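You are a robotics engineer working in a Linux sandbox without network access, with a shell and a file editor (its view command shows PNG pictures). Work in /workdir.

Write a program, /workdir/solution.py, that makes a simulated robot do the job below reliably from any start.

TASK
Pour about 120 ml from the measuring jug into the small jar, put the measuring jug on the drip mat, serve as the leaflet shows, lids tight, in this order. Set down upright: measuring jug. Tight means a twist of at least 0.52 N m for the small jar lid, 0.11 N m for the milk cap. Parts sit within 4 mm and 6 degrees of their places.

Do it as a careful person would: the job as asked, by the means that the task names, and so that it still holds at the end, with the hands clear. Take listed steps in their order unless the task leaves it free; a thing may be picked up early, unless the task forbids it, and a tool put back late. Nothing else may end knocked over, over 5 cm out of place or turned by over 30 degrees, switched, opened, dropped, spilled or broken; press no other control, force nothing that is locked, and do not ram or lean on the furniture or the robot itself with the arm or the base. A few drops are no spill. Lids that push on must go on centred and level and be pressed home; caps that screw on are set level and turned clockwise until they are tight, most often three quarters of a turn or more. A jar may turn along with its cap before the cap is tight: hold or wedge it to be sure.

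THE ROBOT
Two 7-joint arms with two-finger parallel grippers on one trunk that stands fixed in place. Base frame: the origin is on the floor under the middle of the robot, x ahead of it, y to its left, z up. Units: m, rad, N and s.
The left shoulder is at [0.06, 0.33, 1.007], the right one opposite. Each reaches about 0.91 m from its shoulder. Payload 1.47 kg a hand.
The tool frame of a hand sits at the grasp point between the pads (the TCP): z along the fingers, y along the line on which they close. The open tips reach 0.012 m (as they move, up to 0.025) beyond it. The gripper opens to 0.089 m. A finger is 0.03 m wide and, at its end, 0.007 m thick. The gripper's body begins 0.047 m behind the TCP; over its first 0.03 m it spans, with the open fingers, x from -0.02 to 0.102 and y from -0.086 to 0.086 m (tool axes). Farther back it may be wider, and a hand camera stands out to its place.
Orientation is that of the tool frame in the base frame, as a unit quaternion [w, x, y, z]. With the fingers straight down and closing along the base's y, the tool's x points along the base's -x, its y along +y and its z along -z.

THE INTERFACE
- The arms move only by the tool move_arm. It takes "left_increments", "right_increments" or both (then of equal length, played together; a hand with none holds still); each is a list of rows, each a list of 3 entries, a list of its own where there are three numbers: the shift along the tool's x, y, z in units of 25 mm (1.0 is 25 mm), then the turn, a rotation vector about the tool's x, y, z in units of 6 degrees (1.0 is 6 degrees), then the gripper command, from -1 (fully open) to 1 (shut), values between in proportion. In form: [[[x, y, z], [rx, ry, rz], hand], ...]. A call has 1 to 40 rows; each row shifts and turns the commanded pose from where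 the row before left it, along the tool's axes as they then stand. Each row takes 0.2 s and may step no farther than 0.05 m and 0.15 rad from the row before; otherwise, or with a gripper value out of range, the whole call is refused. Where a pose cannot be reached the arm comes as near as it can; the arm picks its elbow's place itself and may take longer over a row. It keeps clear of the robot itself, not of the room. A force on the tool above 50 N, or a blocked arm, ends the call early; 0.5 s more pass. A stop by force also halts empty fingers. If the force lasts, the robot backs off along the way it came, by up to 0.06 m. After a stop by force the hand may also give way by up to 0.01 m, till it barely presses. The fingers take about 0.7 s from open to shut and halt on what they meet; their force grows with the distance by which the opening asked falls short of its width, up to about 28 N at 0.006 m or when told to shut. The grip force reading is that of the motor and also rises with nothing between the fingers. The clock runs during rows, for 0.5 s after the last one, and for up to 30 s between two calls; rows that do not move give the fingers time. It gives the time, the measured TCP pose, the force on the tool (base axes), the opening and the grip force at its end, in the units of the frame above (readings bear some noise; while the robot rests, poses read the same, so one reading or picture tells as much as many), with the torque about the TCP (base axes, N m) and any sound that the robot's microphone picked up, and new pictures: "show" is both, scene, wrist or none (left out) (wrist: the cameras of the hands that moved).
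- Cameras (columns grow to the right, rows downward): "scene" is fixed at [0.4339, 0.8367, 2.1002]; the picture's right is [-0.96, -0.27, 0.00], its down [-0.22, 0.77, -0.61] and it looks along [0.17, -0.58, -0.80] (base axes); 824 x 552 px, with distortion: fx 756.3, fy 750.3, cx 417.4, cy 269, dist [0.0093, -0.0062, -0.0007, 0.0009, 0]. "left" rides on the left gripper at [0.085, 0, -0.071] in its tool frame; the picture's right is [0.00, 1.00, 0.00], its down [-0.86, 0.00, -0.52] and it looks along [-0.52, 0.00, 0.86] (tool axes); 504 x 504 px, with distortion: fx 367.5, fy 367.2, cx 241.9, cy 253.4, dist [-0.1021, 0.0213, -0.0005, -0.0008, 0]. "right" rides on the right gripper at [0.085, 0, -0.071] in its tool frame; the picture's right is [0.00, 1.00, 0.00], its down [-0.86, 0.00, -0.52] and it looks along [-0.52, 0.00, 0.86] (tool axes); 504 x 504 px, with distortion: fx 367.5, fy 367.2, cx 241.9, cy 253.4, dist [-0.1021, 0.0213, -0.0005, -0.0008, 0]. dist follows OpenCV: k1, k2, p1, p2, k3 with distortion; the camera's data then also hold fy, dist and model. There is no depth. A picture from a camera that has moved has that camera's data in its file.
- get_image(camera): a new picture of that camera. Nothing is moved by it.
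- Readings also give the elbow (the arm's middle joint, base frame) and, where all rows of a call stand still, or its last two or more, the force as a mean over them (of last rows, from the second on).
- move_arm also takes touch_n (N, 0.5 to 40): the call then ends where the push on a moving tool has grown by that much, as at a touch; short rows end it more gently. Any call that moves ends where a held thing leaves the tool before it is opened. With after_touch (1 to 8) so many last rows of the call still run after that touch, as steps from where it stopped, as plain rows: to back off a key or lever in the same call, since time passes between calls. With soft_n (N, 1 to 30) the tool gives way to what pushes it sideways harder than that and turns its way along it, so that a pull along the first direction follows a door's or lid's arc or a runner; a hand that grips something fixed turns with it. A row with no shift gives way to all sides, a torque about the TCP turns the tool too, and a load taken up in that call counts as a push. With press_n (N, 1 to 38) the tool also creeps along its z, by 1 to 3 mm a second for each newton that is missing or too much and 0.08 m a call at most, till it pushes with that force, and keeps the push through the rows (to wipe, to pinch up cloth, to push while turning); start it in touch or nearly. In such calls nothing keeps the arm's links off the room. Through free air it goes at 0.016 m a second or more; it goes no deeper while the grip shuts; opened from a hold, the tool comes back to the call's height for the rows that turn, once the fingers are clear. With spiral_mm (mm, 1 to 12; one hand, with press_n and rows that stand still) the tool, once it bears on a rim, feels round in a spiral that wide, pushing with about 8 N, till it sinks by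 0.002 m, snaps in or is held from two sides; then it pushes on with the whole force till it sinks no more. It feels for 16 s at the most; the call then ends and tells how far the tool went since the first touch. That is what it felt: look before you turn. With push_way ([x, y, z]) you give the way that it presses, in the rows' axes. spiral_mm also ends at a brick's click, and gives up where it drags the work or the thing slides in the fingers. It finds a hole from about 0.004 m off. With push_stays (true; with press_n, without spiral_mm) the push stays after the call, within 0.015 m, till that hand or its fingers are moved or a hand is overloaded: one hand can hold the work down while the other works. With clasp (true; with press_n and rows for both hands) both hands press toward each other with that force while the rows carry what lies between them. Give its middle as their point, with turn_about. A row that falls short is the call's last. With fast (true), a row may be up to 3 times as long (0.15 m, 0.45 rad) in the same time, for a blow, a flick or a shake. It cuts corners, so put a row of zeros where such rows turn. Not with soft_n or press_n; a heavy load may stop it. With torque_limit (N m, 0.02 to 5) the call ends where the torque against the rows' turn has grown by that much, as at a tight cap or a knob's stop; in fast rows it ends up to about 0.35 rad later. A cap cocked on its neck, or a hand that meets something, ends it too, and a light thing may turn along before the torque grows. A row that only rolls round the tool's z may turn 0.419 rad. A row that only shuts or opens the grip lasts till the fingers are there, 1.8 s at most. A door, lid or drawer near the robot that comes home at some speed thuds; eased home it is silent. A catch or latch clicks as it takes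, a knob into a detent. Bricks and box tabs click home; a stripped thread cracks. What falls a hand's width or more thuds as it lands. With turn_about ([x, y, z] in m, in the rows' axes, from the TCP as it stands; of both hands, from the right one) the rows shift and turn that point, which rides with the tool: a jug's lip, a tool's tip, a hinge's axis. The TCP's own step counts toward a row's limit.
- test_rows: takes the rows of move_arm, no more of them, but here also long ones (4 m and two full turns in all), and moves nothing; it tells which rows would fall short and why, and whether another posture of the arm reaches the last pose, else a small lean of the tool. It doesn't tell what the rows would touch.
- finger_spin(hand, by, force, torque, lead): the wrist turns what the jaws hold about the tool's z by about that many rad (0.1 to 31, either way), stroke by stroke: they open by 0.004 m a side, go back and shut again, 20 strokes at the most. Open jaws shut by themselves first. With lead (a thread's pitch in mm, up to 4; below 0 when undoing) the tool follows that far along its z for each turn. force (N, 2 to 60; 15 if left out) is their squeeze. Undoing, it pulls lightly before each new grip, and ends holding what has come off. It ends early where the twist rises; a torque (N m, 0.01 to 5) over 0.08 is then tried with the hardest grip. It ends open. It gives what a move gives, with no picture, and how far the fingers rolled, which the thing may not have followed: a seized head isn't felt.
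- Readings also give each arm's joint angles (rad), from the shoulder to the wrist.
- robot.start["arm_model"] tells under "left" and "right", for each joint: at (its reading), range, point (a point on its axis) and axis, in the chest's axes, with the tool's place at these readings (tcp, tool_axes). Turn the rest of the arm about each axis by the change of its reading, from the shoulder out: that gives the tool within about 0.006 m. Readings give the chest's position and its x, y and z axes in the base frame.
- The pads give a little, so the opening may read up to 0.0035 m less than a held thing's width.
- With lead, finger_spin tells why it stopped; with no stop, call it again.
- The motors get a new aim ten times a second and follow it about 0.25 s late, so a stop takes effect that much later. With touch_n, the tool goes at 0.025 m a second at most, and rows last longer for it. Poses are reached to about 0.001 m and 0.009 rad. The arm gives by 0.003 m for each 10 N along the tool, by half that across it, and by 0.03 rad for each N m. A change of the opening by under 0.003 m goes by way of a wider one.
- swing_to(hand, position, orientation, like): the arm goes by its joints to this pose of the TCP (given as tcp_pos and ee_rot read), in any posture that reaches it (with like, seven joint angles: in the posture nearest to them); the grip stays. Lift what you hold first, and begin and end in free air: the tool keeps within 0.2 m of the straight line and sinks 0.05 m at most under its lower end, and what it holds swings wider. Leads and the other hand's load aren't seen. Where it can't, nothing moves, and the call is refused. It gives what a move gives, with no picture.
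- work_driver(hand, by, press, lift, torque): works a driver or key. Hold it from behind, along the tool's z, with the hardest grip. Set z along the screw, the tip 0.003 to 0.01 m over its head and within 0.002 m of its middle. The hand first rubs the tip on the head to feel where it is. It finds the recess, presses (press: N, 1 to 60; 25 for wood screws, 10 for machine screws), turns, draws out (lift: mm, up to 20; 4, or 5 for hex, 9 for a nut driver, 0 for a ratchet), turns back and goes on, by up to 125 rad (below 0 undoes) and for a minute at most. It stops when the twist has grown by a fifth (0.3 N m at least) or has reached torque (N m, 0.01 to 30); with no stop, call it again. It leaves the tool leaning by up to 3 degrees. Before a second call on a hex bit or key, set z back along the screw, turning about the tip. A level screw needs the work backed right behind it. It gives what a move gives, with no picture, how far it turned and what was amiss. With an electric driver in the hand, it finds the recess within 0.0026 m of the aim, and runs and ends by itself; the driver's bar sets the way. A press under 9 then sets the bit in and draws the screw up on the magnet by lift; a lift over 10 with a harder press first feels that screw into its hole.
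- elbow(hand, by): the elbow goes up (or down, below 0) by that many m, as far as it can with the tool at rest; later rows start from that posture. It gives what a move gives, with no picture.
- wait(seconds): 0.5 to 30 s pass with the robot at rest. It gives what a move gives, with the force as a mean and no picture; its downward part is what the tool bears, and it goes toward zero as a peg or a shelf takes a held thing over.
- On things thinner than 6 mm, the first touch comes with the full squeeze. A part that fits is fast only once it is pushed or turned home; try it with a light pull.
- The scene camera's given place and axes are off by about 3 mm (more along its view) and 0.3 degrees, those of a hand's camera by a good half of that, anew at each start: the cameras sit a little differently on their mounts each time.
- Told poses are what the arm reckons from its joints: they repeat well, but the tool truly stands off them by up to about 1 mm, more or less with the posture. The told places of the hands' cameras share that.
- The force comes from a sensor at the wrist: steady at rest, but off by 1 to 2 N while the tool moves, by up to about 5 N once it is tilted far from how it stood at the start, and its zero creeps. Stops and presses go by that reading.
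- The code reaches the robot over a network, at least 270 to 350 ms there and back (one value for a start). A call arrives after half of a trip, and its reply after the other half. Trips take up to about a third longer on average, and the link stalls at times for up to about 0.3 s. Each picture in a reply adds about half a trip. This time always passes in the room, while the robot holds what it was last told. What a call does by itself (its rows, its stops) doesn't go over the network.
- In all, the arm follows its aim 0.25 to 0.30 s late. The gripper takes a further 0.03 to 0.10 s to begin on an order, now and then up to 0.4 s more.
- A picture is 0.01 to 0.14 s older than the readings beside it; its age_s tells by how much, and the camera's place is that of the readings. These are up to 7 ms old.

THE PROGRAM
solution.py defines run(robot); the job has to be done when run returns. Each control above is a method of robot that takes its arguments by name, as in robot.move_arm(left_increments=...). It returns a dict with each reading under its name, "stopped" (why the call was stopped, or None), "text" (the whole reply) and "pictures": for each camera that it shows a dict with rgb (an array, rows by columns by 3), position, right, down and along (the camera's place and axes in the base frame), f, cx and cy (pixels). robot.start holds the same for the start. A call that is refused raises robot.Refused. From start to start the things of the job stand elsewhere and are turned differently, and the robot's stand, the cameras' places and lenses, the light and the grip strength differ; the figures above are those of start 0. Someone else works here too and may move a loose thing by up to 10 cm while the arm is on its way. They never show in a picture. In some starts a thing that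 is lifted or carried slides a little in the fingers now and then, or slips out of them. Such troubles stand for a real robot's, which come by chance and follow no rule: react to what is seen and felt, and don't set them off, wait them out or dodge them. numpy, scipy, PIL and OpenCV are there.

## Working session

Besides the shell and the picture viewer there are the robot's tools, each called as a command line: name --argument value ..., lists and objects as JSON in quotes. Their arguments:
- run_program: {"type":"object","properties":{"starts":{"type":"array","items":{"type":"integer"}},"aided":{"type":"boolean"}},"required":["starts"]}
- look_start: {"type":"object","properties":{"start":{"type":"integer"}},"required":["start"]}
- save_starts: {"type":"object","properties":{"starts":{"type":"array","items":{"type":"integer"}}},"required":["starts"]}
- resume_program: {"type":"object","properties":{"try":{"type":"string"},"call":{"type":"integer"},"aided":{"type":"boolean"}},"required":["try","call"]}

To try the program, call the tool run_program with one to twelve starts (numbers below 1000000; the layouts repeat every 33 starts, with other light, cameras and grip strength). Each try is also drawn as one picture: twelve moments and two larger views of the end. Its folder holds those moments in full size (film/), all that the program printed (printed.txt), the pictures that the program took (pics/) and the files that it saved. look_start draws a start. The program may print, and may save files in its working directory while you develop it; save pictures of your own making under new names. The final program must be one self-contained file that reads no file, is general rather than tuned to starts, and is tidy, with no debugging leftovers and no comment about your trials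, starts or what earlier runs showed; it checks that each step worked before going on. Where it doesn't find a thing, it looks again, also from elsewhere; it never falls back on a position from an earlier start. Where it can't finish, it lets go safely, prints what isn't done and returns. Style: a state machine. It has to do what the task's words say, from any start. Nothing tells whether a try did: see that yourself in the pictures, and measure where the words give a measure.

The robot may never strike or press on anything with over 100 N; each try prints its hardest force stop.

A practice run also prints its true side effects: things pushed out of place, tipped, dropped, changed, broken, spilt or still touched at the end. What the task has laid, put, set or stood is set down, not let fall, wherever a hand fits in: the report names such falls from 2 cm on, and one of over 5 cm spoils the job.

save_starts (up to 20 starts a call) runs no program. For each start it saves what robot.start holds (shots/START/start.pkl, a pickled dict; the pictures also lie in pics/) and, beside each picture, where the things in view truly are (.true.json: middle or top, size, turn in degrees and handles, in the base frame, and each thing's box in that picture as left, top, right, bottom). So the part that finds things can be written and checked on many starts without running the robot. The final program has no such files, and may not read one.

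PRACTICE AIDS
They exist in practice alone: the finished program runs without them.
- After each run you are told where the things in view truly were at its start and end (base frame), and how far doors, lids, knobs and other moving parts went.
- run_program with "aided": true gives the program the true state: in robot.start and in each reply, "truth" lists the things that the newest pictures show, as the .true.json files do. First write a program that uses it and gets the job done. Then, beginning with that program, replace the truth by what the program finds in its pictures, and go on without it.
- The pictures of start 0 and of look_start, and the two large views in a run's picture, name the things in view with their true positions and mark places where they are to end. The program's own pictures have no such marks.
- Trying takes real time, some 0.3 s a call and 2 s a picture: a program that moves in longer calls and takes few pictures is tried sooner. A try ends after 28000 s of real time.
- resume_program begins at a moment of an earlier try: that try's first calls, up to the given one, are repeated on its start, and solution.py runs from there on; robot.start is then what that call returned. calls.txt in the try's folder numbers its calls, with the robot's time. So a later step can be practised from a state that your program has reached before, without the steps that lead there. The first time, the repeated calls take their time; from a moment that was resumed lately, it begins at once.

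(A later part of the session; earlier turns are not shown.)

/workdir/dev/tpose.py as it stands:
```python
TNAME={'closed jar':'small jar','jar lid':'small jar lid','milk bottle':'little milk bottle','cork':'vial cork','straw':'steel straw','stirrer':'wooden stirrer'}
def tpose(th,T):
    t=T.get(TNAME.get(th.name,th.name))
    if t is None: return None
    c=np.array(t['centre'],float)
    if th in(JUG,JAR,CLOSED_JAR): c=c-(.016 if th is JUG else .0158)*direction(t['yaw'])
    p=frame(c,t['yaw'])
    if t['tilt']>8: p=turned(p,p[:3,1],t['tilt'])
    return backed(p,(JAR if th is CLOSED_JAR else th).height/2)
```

```bash
cd /workdir && wc -l src/* && cat dev/build.sh dev/resume.sh
```

```text
(18:45) fixed: track handle +-15, low-view gain, wind (THREADS), locate agreeing, in_hand broad search, inspect state, cork: reply['heard']=='snap' at 4 N (Arm.sounds). mock fails left: 1 (no room), 3,21,24,30 (jug staging). run 013 next.
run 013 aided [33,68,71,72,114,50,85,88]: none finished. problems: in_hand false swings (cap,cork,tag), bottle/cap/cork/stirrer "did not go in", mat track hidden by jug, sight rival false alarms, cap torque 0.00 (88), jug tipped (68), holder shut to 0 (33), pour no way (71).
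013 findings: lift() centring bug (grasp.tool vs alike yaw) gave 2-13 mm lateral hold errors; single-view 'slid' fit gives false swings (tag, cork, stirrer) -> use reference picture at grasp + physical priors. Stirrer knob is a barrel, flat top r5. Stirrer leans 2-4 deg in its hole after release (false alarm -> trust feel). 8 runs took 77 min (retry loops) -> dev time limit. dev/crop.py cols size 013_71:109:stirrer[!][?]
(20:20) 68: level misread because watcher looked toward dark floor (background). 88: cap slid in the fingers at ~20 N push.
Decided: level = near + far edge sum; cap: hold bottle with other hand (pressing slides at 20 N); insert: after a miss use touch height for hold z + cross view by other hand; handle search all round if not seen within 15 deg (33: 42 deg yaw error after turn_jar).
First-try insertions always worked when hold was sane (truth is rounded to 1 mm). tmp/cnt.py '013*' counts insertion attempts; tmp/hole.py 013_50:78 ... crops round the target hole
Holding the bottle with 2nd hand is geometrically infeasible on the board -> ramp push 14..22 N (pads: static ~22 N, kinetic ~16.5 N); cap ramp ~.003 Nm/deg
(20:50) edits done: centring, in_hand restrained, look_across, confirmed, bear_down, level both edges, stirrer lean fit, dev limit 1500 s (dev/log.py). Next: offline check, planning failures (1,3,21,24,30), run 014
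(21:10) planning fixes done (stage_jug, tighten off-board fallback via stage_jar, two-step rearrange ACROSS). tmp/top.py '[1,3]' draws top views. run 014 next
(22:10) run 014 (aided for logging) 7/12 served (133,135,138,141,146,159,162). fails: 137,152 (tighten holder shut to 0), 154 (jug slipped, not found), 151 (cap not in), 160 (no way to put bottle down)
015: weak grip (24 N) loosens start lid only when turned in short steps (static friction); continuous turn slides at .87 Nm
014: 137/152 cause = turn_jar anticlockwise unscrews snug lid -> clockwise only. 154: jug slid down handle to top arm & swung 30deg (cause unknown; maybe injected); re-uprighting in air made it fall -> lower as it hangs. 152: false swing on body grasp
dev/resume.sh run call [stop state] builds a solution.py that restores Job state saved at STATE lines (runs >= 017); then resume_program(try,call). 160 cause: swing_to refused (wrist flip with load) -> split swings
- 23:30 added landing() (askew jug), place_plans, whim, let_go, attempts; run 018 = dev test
    16 src/00_head.py
   147 src/10_geometry.py
   144 src/20_model.py
   320 src/30_motion.py
   217 src/35_things.py
   160 src/38_looks.py
   269 src/40_vision.py
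   293 src/42_eyes.py
   615 src/45_skills.py
   515 src/50_job.py
  2696 total
#!/bin/bash
cd /workdir; if [ "$1" = final ]; then cat src/[0-9]*.py > solution.py; else cat src/[0-9]*.py dev/log.py dev/tpose.py dev/main.py $1 > solution.py; fi; python -m py_compile solution.py && wc -l solution.py
#!/bin/bash
# resume.sh run call [state at which to stop]: dev build that restores the job's state saved after that call (see STATE lines in log.txt)
cd /workdir; dev/build.sh; echo "RESUME=('$1',$2${3:+,'$3'})" >> solution.py; tail -1 solution.py
```

```bash
cd /workdir && cat src/45_skills.py
```

```text
# ------------------------------------------------------------------------------------------------- skills

APPROACH, HOVER, HEADROOM = 0.06, 0.045, 0.165
ASKEW = 10
CAMERA_PLACE, CAMERA_PITCH = np.array([0.085, 0, -0.071]), 31
# The points, as offsets from the board, at which the left and the right hand look to see the whole counter.
OVERVIEW = [[(0.15, 0.08), (-0.14, 0.0), (-0.13, 0.27)], [(0.14, -0.1), (-0.15, -0.1), (-0.14, -0.37)]]
# The angles by which a hand may turn a lid in one stroke, and how much less welcome each of them is.
SWEEPS = {200: 0, 120: 0.5, 70: 1.5, 30: 4}
# Where a part is tried, one after the other, round the place where its hole is seen.
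FEELERS = np.vstack([0 * X, 0.001 * direction(np.arange(6) * 60), 0.002 * direction(np.arange(9) * 40)])


class Choice:
    """A planned way to pick a thing up."""

    def __init__(self, arm, grasp, plan, cost):
        self.arm, self.grasp, self.plan, self.cost = arm, grasp, plan, cost


def cheapest(options):
    return sorted(options, key=lambda option: option.cost)


def varied(plans, count):
    """The best few of some plans that differ clearly in where they put the hand."""
    chosen = []
    for plan in plans:
        if all(norm(turn_between(plan.stroke[-1], other.stroke[-1])) > 0.6 for other in chosen):
            chosen.append(plan)
    return chosen[:count]


def squeeze(arm, thing, grasp):
    arm.grip(0)
    if not -0.006 < arm.width - grasp.width < 0.004 or arm.width < grasp.width / 2:
        raise Astray(thing, f"the fingers shut to {arm.width / MM:.0f} mm")


def reach_in(arm, thing, tool):
    """Moves the open fingers round a thing, feeling for anything in their way."""
    for force in 7, 12:
        if not arm.probe(tool, step=0.005, touch_n=force)["stopped"] or norm(origin(arm.pose) - origin(tool)) < 0.0025:
            return
    raise Astray(thing, "the fingers met something on their way")


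def lying(part, spots):
    """Poses in which a part lies on its side at one of some spots."""
    pose = turned(frame((part.radius + 0.005) * Z), X, 90) @ frame(-part.height / 2 * Z)
    return [frame(spot, yaw) @ pose for spot in spots for yaw in ALL_ROUND[::2]]


def landing(arm):
    """The tool's poses in the frame of a target; a jug that hangs askew lands on its edge and is rolled upright."""
    pose = arm.pose @ arm.hold
    if arm.held is not JUG or lean_of(pose) < ASKEW:
        return [inverse(arm.hold)]
    edge = -0.033 * direction(heading_of(pose[2, :3]))
    return [turned(inverse(arm.hold), np.cross(Z, edge), lean, edge) for lean in np.linspace(lean_of(pose), 0, 6)]


class Astray(Setback):
    """A thing is not as it was believed to be, and has to be looked for."""

    def __init__(self, thing, sign):
        super().__init__(f"the {thing.name} is in doubt: {sign}")
        self.thing = thing


class Twist:
    """A hand at a lid, which it turns stroke by stroke about the vertical through its centre."""

    def __init__(self, arm, thing, plan, centre):
        self.arm, self.thing, self.grasp, self.centre = arm, thing, plan.grasp, centre
        self.sense, self.sweep = np.sign(plan.sweep), abs(plan.sweep)
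        self.start = shifted(plan.stroke[1], centre - origin(plan.stroke[1] @ inverse(plan.grasp.tool)))
        self.idle = self.home = 0.0

    @property
    def angle(self):
        """How far the hand has come in this stroke."""
        return (self.sense * yaw_of(self.arm.pose @ inverse(self.start)) + 60) % 360 - 60

    @property
    def resistance(self):
        """The torque against the turn."""
        lever = origin(self.arm.pose) - self.centre
        return -self.sense * (self.arm.reading("moment") + np.cross(lever, self.arm.reading("force")))[2] - self.idle

    def grip(self, rise=0.0):
        """Takes a new grip at the beginning of the stroke."""
        self.arm.grip(self.grasp.opening)
        self.arm.way_out = HOVER * Z
        if abs(self.angle) > 2:
            self.turn(-self.angle)
            self.arm.settle()
        reach_in(self.arm, self.thing, shifted(self.start, rise * Z))
        self.idle += self.resistance
        squeeze(self.arm, self.thing, self.grasp)

    def turn(self, angle, pace=8, lead=0.0, **options):
        """Turns by pace degrees a row and rises by lead a turn; tells whether the turn was stopped."""
        arm, count = self.arm, int(np.ceil(abs(angle) / pace))
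        up = arm.pose[2, :3]
        if "press_n" in options:
            options["push_way"] = (-up).tolist()
        row = [(up * angle / count * lead / 360 / 0.025).tolist(), (up * self.sense * angle / count / 6).tolist(),
               arm.command()]
        pivot = apply(inverse(arm.pose), np.append(self.centre[:2], arm.pose[2, 3]))
        return bool(arm.play([row] * count, turn_about=pivot.tolist(), **options)["stopped"])

    def break_loose(self):
        """Turns by short steps, as pads at rest hold better than sliding ones, until the torque has come and gone."""
        peak = 0.0
        while self.angle < min(self.sweep, 80) - 5 and (peak < 0.5 or self.resistance > 0.3):
            if self.turn(7, pace=2.5):
                break
            peak = max(peak, self.resistance)

    def bear_down(self, enough):
        """Makes a stroke with a growing push, until the torque is enough or the pads slide; tells the torque."""
        self.grip(self.home)
        arm, torques, reached = self.arm, [0.0], 0.0
        strength, height = float(arm.reading("grasp_force")), arm.pose[2, 3]
        for share in np.linspace(0.52, 0.8, 7):
            self.turn(min(self.sweep / 7, 12), pace=2, press_n=min(share * strength, 30), push_stays=True)
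            torques.append(self.resistance)
            if arm.pose[2, 3] < height - 0.004:
                break
            reached = max(reached, np.mean(torques[-2:]))
            if reached > enough:
                break
        arm.stay(4, press_n=1, push_way=(-arm.pose[2, :3]).tolist())
        return reached

    def turn_back(self):
        """Makes a stroke the other way round."""
        self.arm.grip(self.grasp.opening)
        self.turn(self.sweep - self.angle)
        squeeze(self.arm, self.thing, self.grasp)
        self.turn(-self.sweep, lead=-0.003)

    def leave(self):
        self.arm.grip(self.grasp.opening)
        self.arm.withdraw()


class Skills:
    """Looking, picking, placing and screwing. Each skill checks its outcome and raises Setback if it is amiss."""

    def __init__(self, robot):
        self.robot = robot
        readings = dict(robot.start)
        self.left, self.right = self.arms = [Arm(robot, name, readings) for name in ("left", "right")]
        self.left.other, self.right.other = self.right, self.left
        self.eyes = Eyes(robot, self.arms)
        self.room = None
        self.confirmed = set()
        self.rests = {arm: self.rest_posture(arm.model) for arm in self.arms}

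    def holding(self, thing):
        return next((arm for arm in self.arms if arm.held is thing), None)

    # Getting about

    @staticmethod
    def rest_posture(model):
        """The posture in which an arm waits beside the robot."""
        postures = model.solve(tool_pose((0.2, 0.62 * model.side, 1.22), 50 * model.side, 90)[None])[0]
        return postures[np.argmin(model.strain(postures) + abs(postures[:, [2, 4]]).sum(1))]

    def resting(self, arm):
        """The outline of an arm once it has made room."""
        return arm.outline() if arm.held else arm.outline(self.rests[arm], hand_balls([OPEN]))

    def travel(self, arm, posture):
        up, upright = arm.pose[2, :3], None
        if arm.held and lean_of(arm.pose @ arm.hold) < 45 and arm.model.tool(posture)[2, :3] @ up > 0.96:
            upright = (up, 22 if arm.held in (JUG, JAR) else 50)
        return arm.travel(posture, self.room.blocks(), upright)

    def leave_the_way(self, arm):
        """Takes an arm to its rest, or with its load to its side of the counter; tells whether there was a way."""
        if not arm.held:
            return abs(arm.posture - self.rests[arm]).max() < 0.25 or self.travel(arm, self.rests[arm])
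        spot = np.array([self.room.centre[0] + COUNTER_EDGE + 0.1, 0.52 * arm.model.side, COUNTER + HEADROOM + 0.03])
        tool = shifted(arm.pose, spot - origin(arm.pose @ arm.hold))
        plans = arm.rate([[turned(tool, Z, yaw, spot)] for yaw in ALL_ROUND], arm.hand(), self.room.blocks())
        return any(self.travel(arm, plan.first) for plan in plans[:3])

    def park(self, arm):
        """Gets an arm out of the way. If it is hemmed in, the other one goes first, or it feels its way back."""
        for way in -arm.pose[:3, 2], Z, unit(arm.model.shoulder + 0.3 * Z - origin(arm.pose)):
            if self.leave_the_way(arm) or self.leave_the_way(arm.other) and self.leave_the_way(arm):
                return
            arm.probe(shifted(arm.pose, 0.025 * (Z if arm.held else way)), step=0.005, touch_n=5)
        raise Setback(f"the {arm.name} arm found no way back")

    def go(self, arm, plans, purpose):
        """Takes the arm to the beginning of the first plan that it can get to."""
        for plan in plans[:6]:
            if self.travel(arm, plan.first):
                arm.check_grip()
                return plan
        raise Setback(f"the {arm.name} arm found no way to {purpose}")

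    # Looking

    def view_plans(self, arm, point, distance, slope, heading, other):
        """Plans that give the hand's camera a clear view of a point, down by slope and along heading if it can."""
        target = frame(-CAMERA_PLACE - distance * spin(-np.radians(CAMERA_PITCH) * Y) @ Z)
        tools, costs = [], []
        for way, extra in itertools.product(ALL_ROUND, (0, -slope / 4, 12)):
            tools += [tool_pose(point, way, slope + extra - CAMERA_PITCH) @ target,
                      tool_pose(point, way + 180, 180 - slope - extra - CAMERA_PITCH) @ target]
            costs += 2 * [abs(extra) / 12 + (0 if heading is None else abs(wrap(way - heading)) / 30)]
        tools = np.array(tools)
        sights = point + (apply(tools, CAMERA_PLACE) - point)[:, None] * np.linspace(1, -0.6, 33)[:, None]
        subjects = [thing for thing in THINGS if thing.pose is not None and norm((thing.middle - point)[:2]) < 0.02]
        blocked = np.minimum(distance_to(self.room.clutter(*subjects, *FLAT), sights),
                             distance_to_balls(*other, sights)) < 0.02
        costs += 4 * blocked[:, :18].any(1) + 1.0 * blocked[:, 22:].any(1)
        return arm.rate(tools[:, None], hand_balls([OPEN]), self.room.blocks(), costs, other, breadth=30)

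    def look_at(self, point, distance, slope, turn=None, arms=None):
        """A picture of a point by the free hand that suits best, turned so far from the view out of its shoulder."""
        options = []
        for arm in (arm for arm in arms or self.arms if not arm.held):
            if arm.other.held:
                self.park(arm.other)
            heading = None if turn is None else heading_of(point - arm.model.shoulder) + turn
            plans = self.view_plans(arm, point, distance, slope, heading, self.resting(arm.other))
            if plans:
                options.append((plans[0].cost + 3 * norm(point - arm.model.shoulder), arm, plans))
        if not options:
            raise Setback("there is no viewpoint within reach")
        _, arm, plans = min(options, key=lambda option: option[0])
        self.park(arm.other)
        self.go(arm, plans, "a viewpoint")
        arm.grip(OPEN)
        return self.eyes.shoot(arm)

    def overview(self, turn=None):
        """Pictures of the whole counter."""
        return [self.look_at(self.room.centre + (x, y, 0), 0.36, 58, turn, [arm])
                for arm, points in zip(self.arms, OVERVIEW) if not arm.held for x, y in points]

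    def close_up(self, thing, turn):
        return self.look_at(thing.middle, 0.19 + thing.extent * 0.8, 46, turn)

    def locate(self, thing, glimpsed=False):
        """Looks for a thing round its last place, then everywhere, and from several sides till there is no doubt."""
        pictures, agreeing = [], 0
        for turn in -30, 40, -80, 85, 0, -120:
            self.room.headroom = 0.0 if glimpsed else HEADROOM
            pictures.append(self.close_up(thing, turn) if glimpsed else self.look_at(thing.middle, 0.36, 58, turn))
            match = self.eyes.find(thing, pictures[-4:], thing.middle)
            clear = match and match.quality > SURE - 0.07 * (thing is JAR)
            agreeing = agreeing + 1 if match and glimpsed and thing.has_pose(match.pose) else 0
            if agreeing > 2 and match.lines > LIKELY or clear and match.handle_seen and glimpsed and len(pictures) > 1:
                thing.move_to(match.pose)
                return
            if len(pictures) == 3 and not clear:
                self.room.headroom = HEADROOM
                rival = self.eyes.find(thing, self.overview(30))
                match = rival if rival and (not match or rival.quality > match.quality + 0.05) else match
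            glimpsed = match is not None
            if match:
                thing.move_to(match.pose)
        raise Astray(thing, "it was not found")

    def sight(self, thing, *pictures):
        """Brings a thing's pose up to date from close pictures; a doubt that was just dispelled is not raised anew."""
        match, doubt = self.eyes.track(thing, pictures, thing.pose), None
        if match.lines < 0.25:
            doubt = "it is not seen in its place"
        elif norm(origin(match.pose) - origin(thing.pose)) > 0.01 or norm(turn_between(thing.pose, match.pose)) > 0.3:
            doubt = "it has moved"
        elif match.lines < 0.45 and thing not in FLAT:
            rival = self.eyes.find(thing, pictures, thing.middle)
            if (rival and rival.lines > match.lines + 0.1 and norm(origin(rival.pose) - origin(match.pose)) > 0.01
                    and not (thing in SOCKETS and lean_of(rival.pose) > lean_of(thing.pose) + 45)):
                doubt = "it seems to be elsewhere"
        if not doubt:
            thing.move_to(match.pose)
        elif thing not in self.confirmed:
            raise Astray(thing, doubt)

    # Picking and placing

    def grasp_plans(self, arm, poses, options, blocks):
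        """Plans to come with one of some grasps to a thing at one of some poses and lift it, the best first."""
        pairs = [(grasp, pose) for grasp in options for pose in poses if abs(pose[2] @ grasp.tool[:, 1]) < 0.14]
        if not pairs:
            return []
        tools = np.array([pose @ grasp.tool for grasp, pose in pairs])
        plans = arm.rate(np.stack([backed(tools, APPROACH), tools, shifted(tools, HOVER * Z)], 1),
                         hand_balls([options[0].opening, options[0].width]), blocks,
                         [grasp.cost / 2 for grasp, _ in pairs], self.resting(arm.other), breadth=100)
        for plan in plans:
            plan.grasp, plan.pose = pairs[plan.index]
        return plans
< truncated lines 306-321 >
..., self.eyes.shoot(arm))
        tool = thing.pose @ aim
        arm.move(backed(tool, 0.045))
        arm.way_out = -APPROACH * tool[:3, 2]
        reach_in(arm, thing, tool)
        squeeze(arm, thing, grasp)

    def seize(self, thing, choices):
        """Takes hold of a thing in the first of the ways that an arm can get to; returns that arm."""
        for choice in choices[:6]:
            arm = choice.arm
            self.park(arm.other)
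            if self.travel(arm, choice.plan.first):
                self.close_on(arm, thing, choice.grasp, choice.plan.stroke[1])
                arm.take(thing, choice.grasp)
                return arm
        raise Setback(f"no hand can get at the {thing.name}")

    def pick(self, thing, choices):
        arm = self.seize(thing, choices)
        self.lift(arm)
        return arm

    def lift(self, arm):
        arm.way_out = HOVER * Z
        arm.withdraw()
        arm.check_grip()
        if arm.held is JUG:
            self.look_in_hand(arm)

    def look_in_hand(self, arm, *pictures):
        """Sees how the held thing sits in the fingers; returns the hand's own picture."""
        picture = self.eyes.shoot(arm)
        arm.check_grip()
        before, arm.hold = arm.hold, self.eyes.in_hand(arm, [picture, *pictures])
        if norm(turn_between(before, arm.hold)) > 0.2:
            arm.grasp.cost += 2
            arm.attempts = max(arm.attempts, 1)
            raise Setback(f"the {arm.held.name} has swung in the fingers")
        return picture

    def look_across(self, arm, base):
        """The other hand's picture, if it can take one, of the held part from the side; it is lined up on the base."""
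        middle, side = apply(arm.pose @ arm.hold, arm.held.height / 3 * Z), heading_of(arm.pose[:3, 1])
        holder = arm.outline(hand=hand_balls([arm.width])[:len(PALM_BALLS)])
        plans = cheapest(plan for heading in (side, side + 180)
                         for plan in self.view_plans(arm.other, middle, 0.23, 32, heading, holder))
        if arm.other.held or not any(self.travel(arm.other, plan.first) for plan in plans[:4]):
            return []
        arm.other.grip(OPEN)
        picture = self.eyes.shoot(arm.other)
        self.park(arm.other)
        match = self.eyes.settle_on(base, [picture], base.pose)
        picture.eye -= apply(match.pose @ inverse(base.pose), middle) - middle
        return [picture] if match.lines > LIKELY else []

    @staticmethod
    def lower(arm, goal):
        """Lowers the tool until what it holds bears on something; tells how far above the goal that is."""
        for _ in range(4):
            before = arm.pose[2, 3]
            reply = arm.probe(shifted(arm.pose, (goal[2, 3] - 0.005 - before) * Z), step=0.002, touch_n=4)
            short = arm.pose[2, 3] - goal[2, 3]
            if not reply["stopped"] or short < 0.001 or before - arm.pose[2, 3] < 0.001:
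                break
        arm.check_grip()
        return short

    def release(self, arm, base=None):
        """Lets go of what the hand holds, draws back and sees that the thing stays."""
        thing, pose = arm.held, arm.pose @ arm.hold
        if thing is STIRRER:
            arm.grip(arm.width + 0.002)
        arm.grip(arm.grasp.opening)
        if lean_of(pose) < 15:
            pose = frame(origin(pose), yaw_of(pose))
        if base is BOARD:
            pose[2, 3] = COUNTER + PLACES[thing][1][2, 3]
        elif base in (None, MAT, HOLDER):
            pose[2, 3] = floor_under(origin(pose), thing) + (lean_of(pose) > 45) * thing.radius
        thing.pose, thing.base = pose, base
        arm.held, arm.way_out = None, -APPROACH * arm.pose[:3, 2]
        arm.withdraw()
        self.sight(thing, self.eyes.shoot(arm))

    def place_plans(self, arm, targets, base=None):
        """Plans to put the held thing at one of the targets and draw back, the best first."""
        targets = [target for target in arm.held.alike(targets) if abs(target[2, :3] @ arm.hold[1, :3]) < 0.2]
        tools = [shifted(np.reshape(targets, (-1, 4, 4)) @ tool, 0.002 * Z) for tool in landing(arm)]
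        plans = arm.rate(np.stack([shifted(tools[0], HOVER * Z), *tools, backed(tools[-1], APPROACH)], 1),
                         hand_balls([arm.grasp.opening, arm.grasp.width]), self.room.blocks(base not in FLAT and base))
        for plan in plans:
            plan.target = targets[plan.index]
        return plans

    def hover(self, arm, targets, base):
        """Brings the held thing over one of the targets; returns that target as seen from there."""
        target = self.go(arm, self.place_plans(arm, targets, base), f"put the {arm.held.name} down").target
        picture = self.look_in_hand(arm)
        if base:
            place = inverse(base.pose) @ target
            self.sight(base, picture)
            target = base.pose @ place
        return target

    def set_down(self, arm, targets, base=None):
        """Puts the held thing down at one of the targets."""
        goal, *roll = self.hover(arm, targets, base) @ np.array(landing(arm))
        leeway = 0.02 if roll else 0.01
        arm.way_out = HOVER * Z
        arm.move(shifted(goal, (leeway + 0.002) * Z), step=0.01)
        short = self.lower(arm, goal)
        if short > leeway:
            raise Setback(f"the {arm.held.name} met something on its way down")
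        if roll:
            arm.probe(*shifted(np.array(roll), (short + 0.001) * Z), turn=0.05, touch_n=10)
        self.release(arm, base)

    def insert(self, arm, base, place):
        """Lowers the held part into a place and lets go of it; a second attempt begins with a look from the side."""
        part, again = arm.held, arm.attempts > 0
        arm.attempts += 1
        target = self.hover(arm, [base.pose @ place], base)
        depth = base.height - place[2, 3]
        side_views = self.look_across(arm, base) if again else []
        if side_views:
            self.look_in_hand(arm, *side_views)
        arm.way_out = HOVER * Z
        arm.move(shifted(target @ inverse(arm.hold), (depth + 0.008) * Z), step=0.008)
        self.sight(base, self.eyes.shoot(arm) if side_views else self.look_in_hand(arm))
        goal = shifted(arm.pose, origin(base.pose @ place) - origin(arm.pose @ arm.hold))
        for offset in FEELERS[:None if again else 7]:
            above = shifted(goal, offset + (depth + 0.003) * Z)
            for _ in range(2):
                if norm((origin(arm.pose) - origin(above))[:2]) > 0.0003:
                    arm.move(above, step=0.004)
                    arm.settle()
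            short = self.lower(arm, goal)
            if short < (depth + PROUD.get(part, 0)) / 2:
                self.release(arm, base)
                return
            arm.move(shifted(arm.pose, 0.004 * Z), step=0.004)
            goal = shifted(goal, max(short - depth, 0) * Z)
        raise Setback(f"the {part.name} did not go into its place")

    def straighten(self, part):
        """Stands garnish upright that leans in its hole."""
        arm = self.seize(part, self.choices(part, GRASPS[part], [part.pose]))
        pose = arm.pose @ arm.hold
        arm.move(turned(arm.pose, np.cross(pose[:3, 2], Z), lean_of(pose), apply(pose, 0.011 * Z)), turn=0.02)
        arm.settle()
        self.release(arm, BOARD)

    def bare_spots(self, thing, near, count):
        """Spots where a thing can be put down for a while."""
        return self.room.free_spots(thing.radius + 0.025, near, [(self.left.model.shoulder, 0.63)], thing)[:count]

    @staticmethod
    def grasps_of(part):
        return GRASPS[part] if part.upright else (FLIPPED if lean_of(part.pose) > 120 else FALLEN).get(part, [])

    def rearrange(self, part, toll):
        """Stands a part on a bare spot. Where that saves more than toll, it is only laid the right way for that."""
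        options = []
        for count in 3, 12:
            spots = self.bare_spots(part, part.middle, count)
            if lean_of(part.pose) < 120:
                targets = [frame(spot) for spot in spots]
                options.append((self.choices(part, self.grasps_of(part), targets), targets, 0))
            if lean_of(part.pose) > 45:
                poses = part.alike(lying(part, spots))
                plans = cheapest(plan for arm in self.arms
                                 for plan in self.grasp_plans(arm, poses, FALLEN[part], self.room.blocks(part)))
                targets = [plan.pose for plan in plans if plan.cost < plans[0].cost + 1.5]
                options.append((self.choices(part, self.grasps_of(part) + ACROSS.get(part, []), targets), targets, toll))
            ways = [(choices[0].cost + detour, choices, targets)
                    for choices, targets, detour in options if choices]
            if ways:
                _, choices, targets = min(ways, key=lambda way: way[0])
                self.set_down(self.pick(part, choices), targets)
                if not part.upright:
                    self.locate(part, glimpsed=True)
                return
        raise Setback(f"no hand can get at the {part.name}")

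    def fetch(self, part):
        """Picks a part up so that it can go to its place, after rearranging it if need be; returns the arm."""
        base, place = PLACES[part]
        for toll in 5, 20, 20, 20:
            if part.upright or part in SOCKETS:
                choices = self.choices(part, self.grasps_of(part), [base.pose @ place], [base not in FLAT and base])
                if choices or part in SOCKETS:
                    return self.pick(part, choices)
            self.rearrange(part, toll)
        raise Setback(f"no hand can take the {part.name} to its place")

    # Screwing

    def twist_plans(self, arm, lid, centre, sense, other, sweeps=tuple(SWEEPS)):
        """Plans to grip a lid and turn it (sense 1: anticlockwise) as far as the arm can in one go."""
        options = list(itertools.product(TWISTS[lid], ALL_ROUND))
        seat = frame(centre - lid.height / 2 * Z)
        blocks = self.room.blocks(lid, PLACES[lid][0], lid is LID and CLOSED_JAR)
        found = []
        for sweep in sweeps:
            if found and found[0].cost < SWEEPS[sweep] + 1:
                break
            strokes = [[seat @ frame(yaw=yaw + sense * angle) @ grasp.tool for angle in np.linspace(0, sweep, 6)]
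                       for grasp, yaw in options]
            plans = arm.rate([[shifted(poses[0], HOVER * Z), *poses, shifted(poses[-1], HOVER * Z)] for poses in strokes],
                             hand_balls([TWISTS[lid][0].opening]), blocks,
                             [grasp.cost + SWEEPS[sweep] for grasp, _ in options], other, breadth=50)
            for plan in plans:
                plan.grasp, plan.sweep = options[plan.index][0], sense * sweep
            found = cheapest(found + plans)
        return found

    def come_to_twist(self, thing, sense, holder=None):
        """Brings a hand over a lid, or over the closed jar, ready to turn it."""
        lid = CAP if thing is CAP else LID
        top = (thing.height - lid.height / 2) * Z
        if holder:
            plans = self.twist_plans(holder.other, lid, apply(thing.pose, top), sense, None)
        else:
            plans = cheapest(plan for arm in self.arms for plan in
                             self.twist_plans(arm, lid, apply(thing.pose, top), sense, self.resting(arm.other)))
        if not plans:
            raise Setback(f"no hand can turn the {lid.name}")
        arm = plans[0].arm
        if not holder:
            self.park(arm.other)
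        plan = self.go(arm, [plan for plan in plans if plan.arm is arm], f"the {lid.name}")
        arm.grip(plan.grasp.opening)
        self.sight(thing, self.eyes.shoot(arm))
        twist = Twist(arm, thing, plan, apply(thing.pose, top))
        arm.move(shifted(twist.start, 0.03 * Z))
        return twist

    def hold_plans(self, jar, sense, yaws):
        """Ways to hold the jar by its handle, pointing one of some ways, while the other hand turns the lid."""
        place, options = origin(jar), list(itertools.product(JAR_BY_HANDLE, yaws))
        tools = np.array([frame(place, yaw) @ grasp.tool for grasp, yaw in options])
        strokes = np.stack([backed(tools, APPROACH), tools], 1)
        costs = [grasp.cost + np.sqrt(abs(wrap(yaw - yaw_of(jar)))) / 10 for grasp, yaw in options]
        hand, blocks = hand_balls([JAR_BY_HANDLE[0].opening, JAR_BY_HANDLE[0].width]), self.room.blocks(CLOSED_JAR)
        found = []
        for sweep, arm in itertools.product((70, 30), self.arms):
            twists = self.twist_plans(arm, LID, place + 0.098 * Z, sense, self.resting(arm.other), [sweep])
            for twist in varied(twists, 6):
                if found and found[0].cost < twist.cost + 2:
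                    break
                space = twist.space(hand_balls([twist.grasp.opening]), self.rests[arm])
                for plan in arm.other.rate(strokes, hand, blocks, costs, space, breadth=20):
                    plan.cost += twist.cost
                    plan.grasp, plan.yaw = options[plan.index]
                    found = cheapest(found + [plan])
        return found

    def turn_jar(self, turn):
        """Turns the closed jar on the spot, by its lid."""
        jar, yaw = CLOSED_JAR, yaw_of(CLOSED_JAR.pose)
        twist = self.come_to_twist(jar, np.sign(turn))
        angle = twist.sense * (turn + wrap(yaw - yaw_of(jar.pose)))
        strokes = int(abs(angle) / twist.sweep) + 1
        for _ in range(strokes):
            twist.grip(0.004)
            before = twist.angle
            twist.turn(angle / strokes)
            twist.arm.settle()
            jar.move_to(turned(jar.pose, Z, twist.sense * (twist.angle - before)))
        twist.leave()
        self.sight(jar, self.eyes.shoot(twist.arm))

    def hold_jar(self, sense):
        """Turns the closed jar's handle toward a hand, which takes it; returns that arm, or None if out of reach.

        A lid that is yet to be tightened takes the jar along only clockwise.
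        """
        jar, yaw = CLOSED_JAR, yaw_of(CLOSED_JAR.pose)
        arcs = [np.linspace(0, turn, 40) + yaw for turn in (spaced(165, 15) if sense > 0 else range(0, -360, -15))]
        yaws = [arc[-1] for arc in arcs if arc[0] == arc[-1] or distance_to(
            self.room.clutter(jar, *FLAT), origin(jar.pose) + 0.02 * Z + 0.055 * direction(arc)).min() > 0.012]
        plans = self.hold_plans(jar.pose, sense, yaws)
        if not plans or plans[0].cost > 8 and jar.base is BOARD:
            return None
        if plans[0].yaw != yaw:
            self.turn_jar(plans[0].yaw - yaw)
            plans = self.hold_plans(jar.pose, sense, [yaw_of(jar.pose)])
        if not plans:
            return None
        arm = plans[0].arm
        self.park(arm.other)
        plan = self.go(arm, [plan for plan in plans if plan.arm is arm and plan.yaw == plans[0].yaw], "the jar's handle")
        self.close_on(arm, jar, plan.grasp, plan.stroke[1])
        return arm
```

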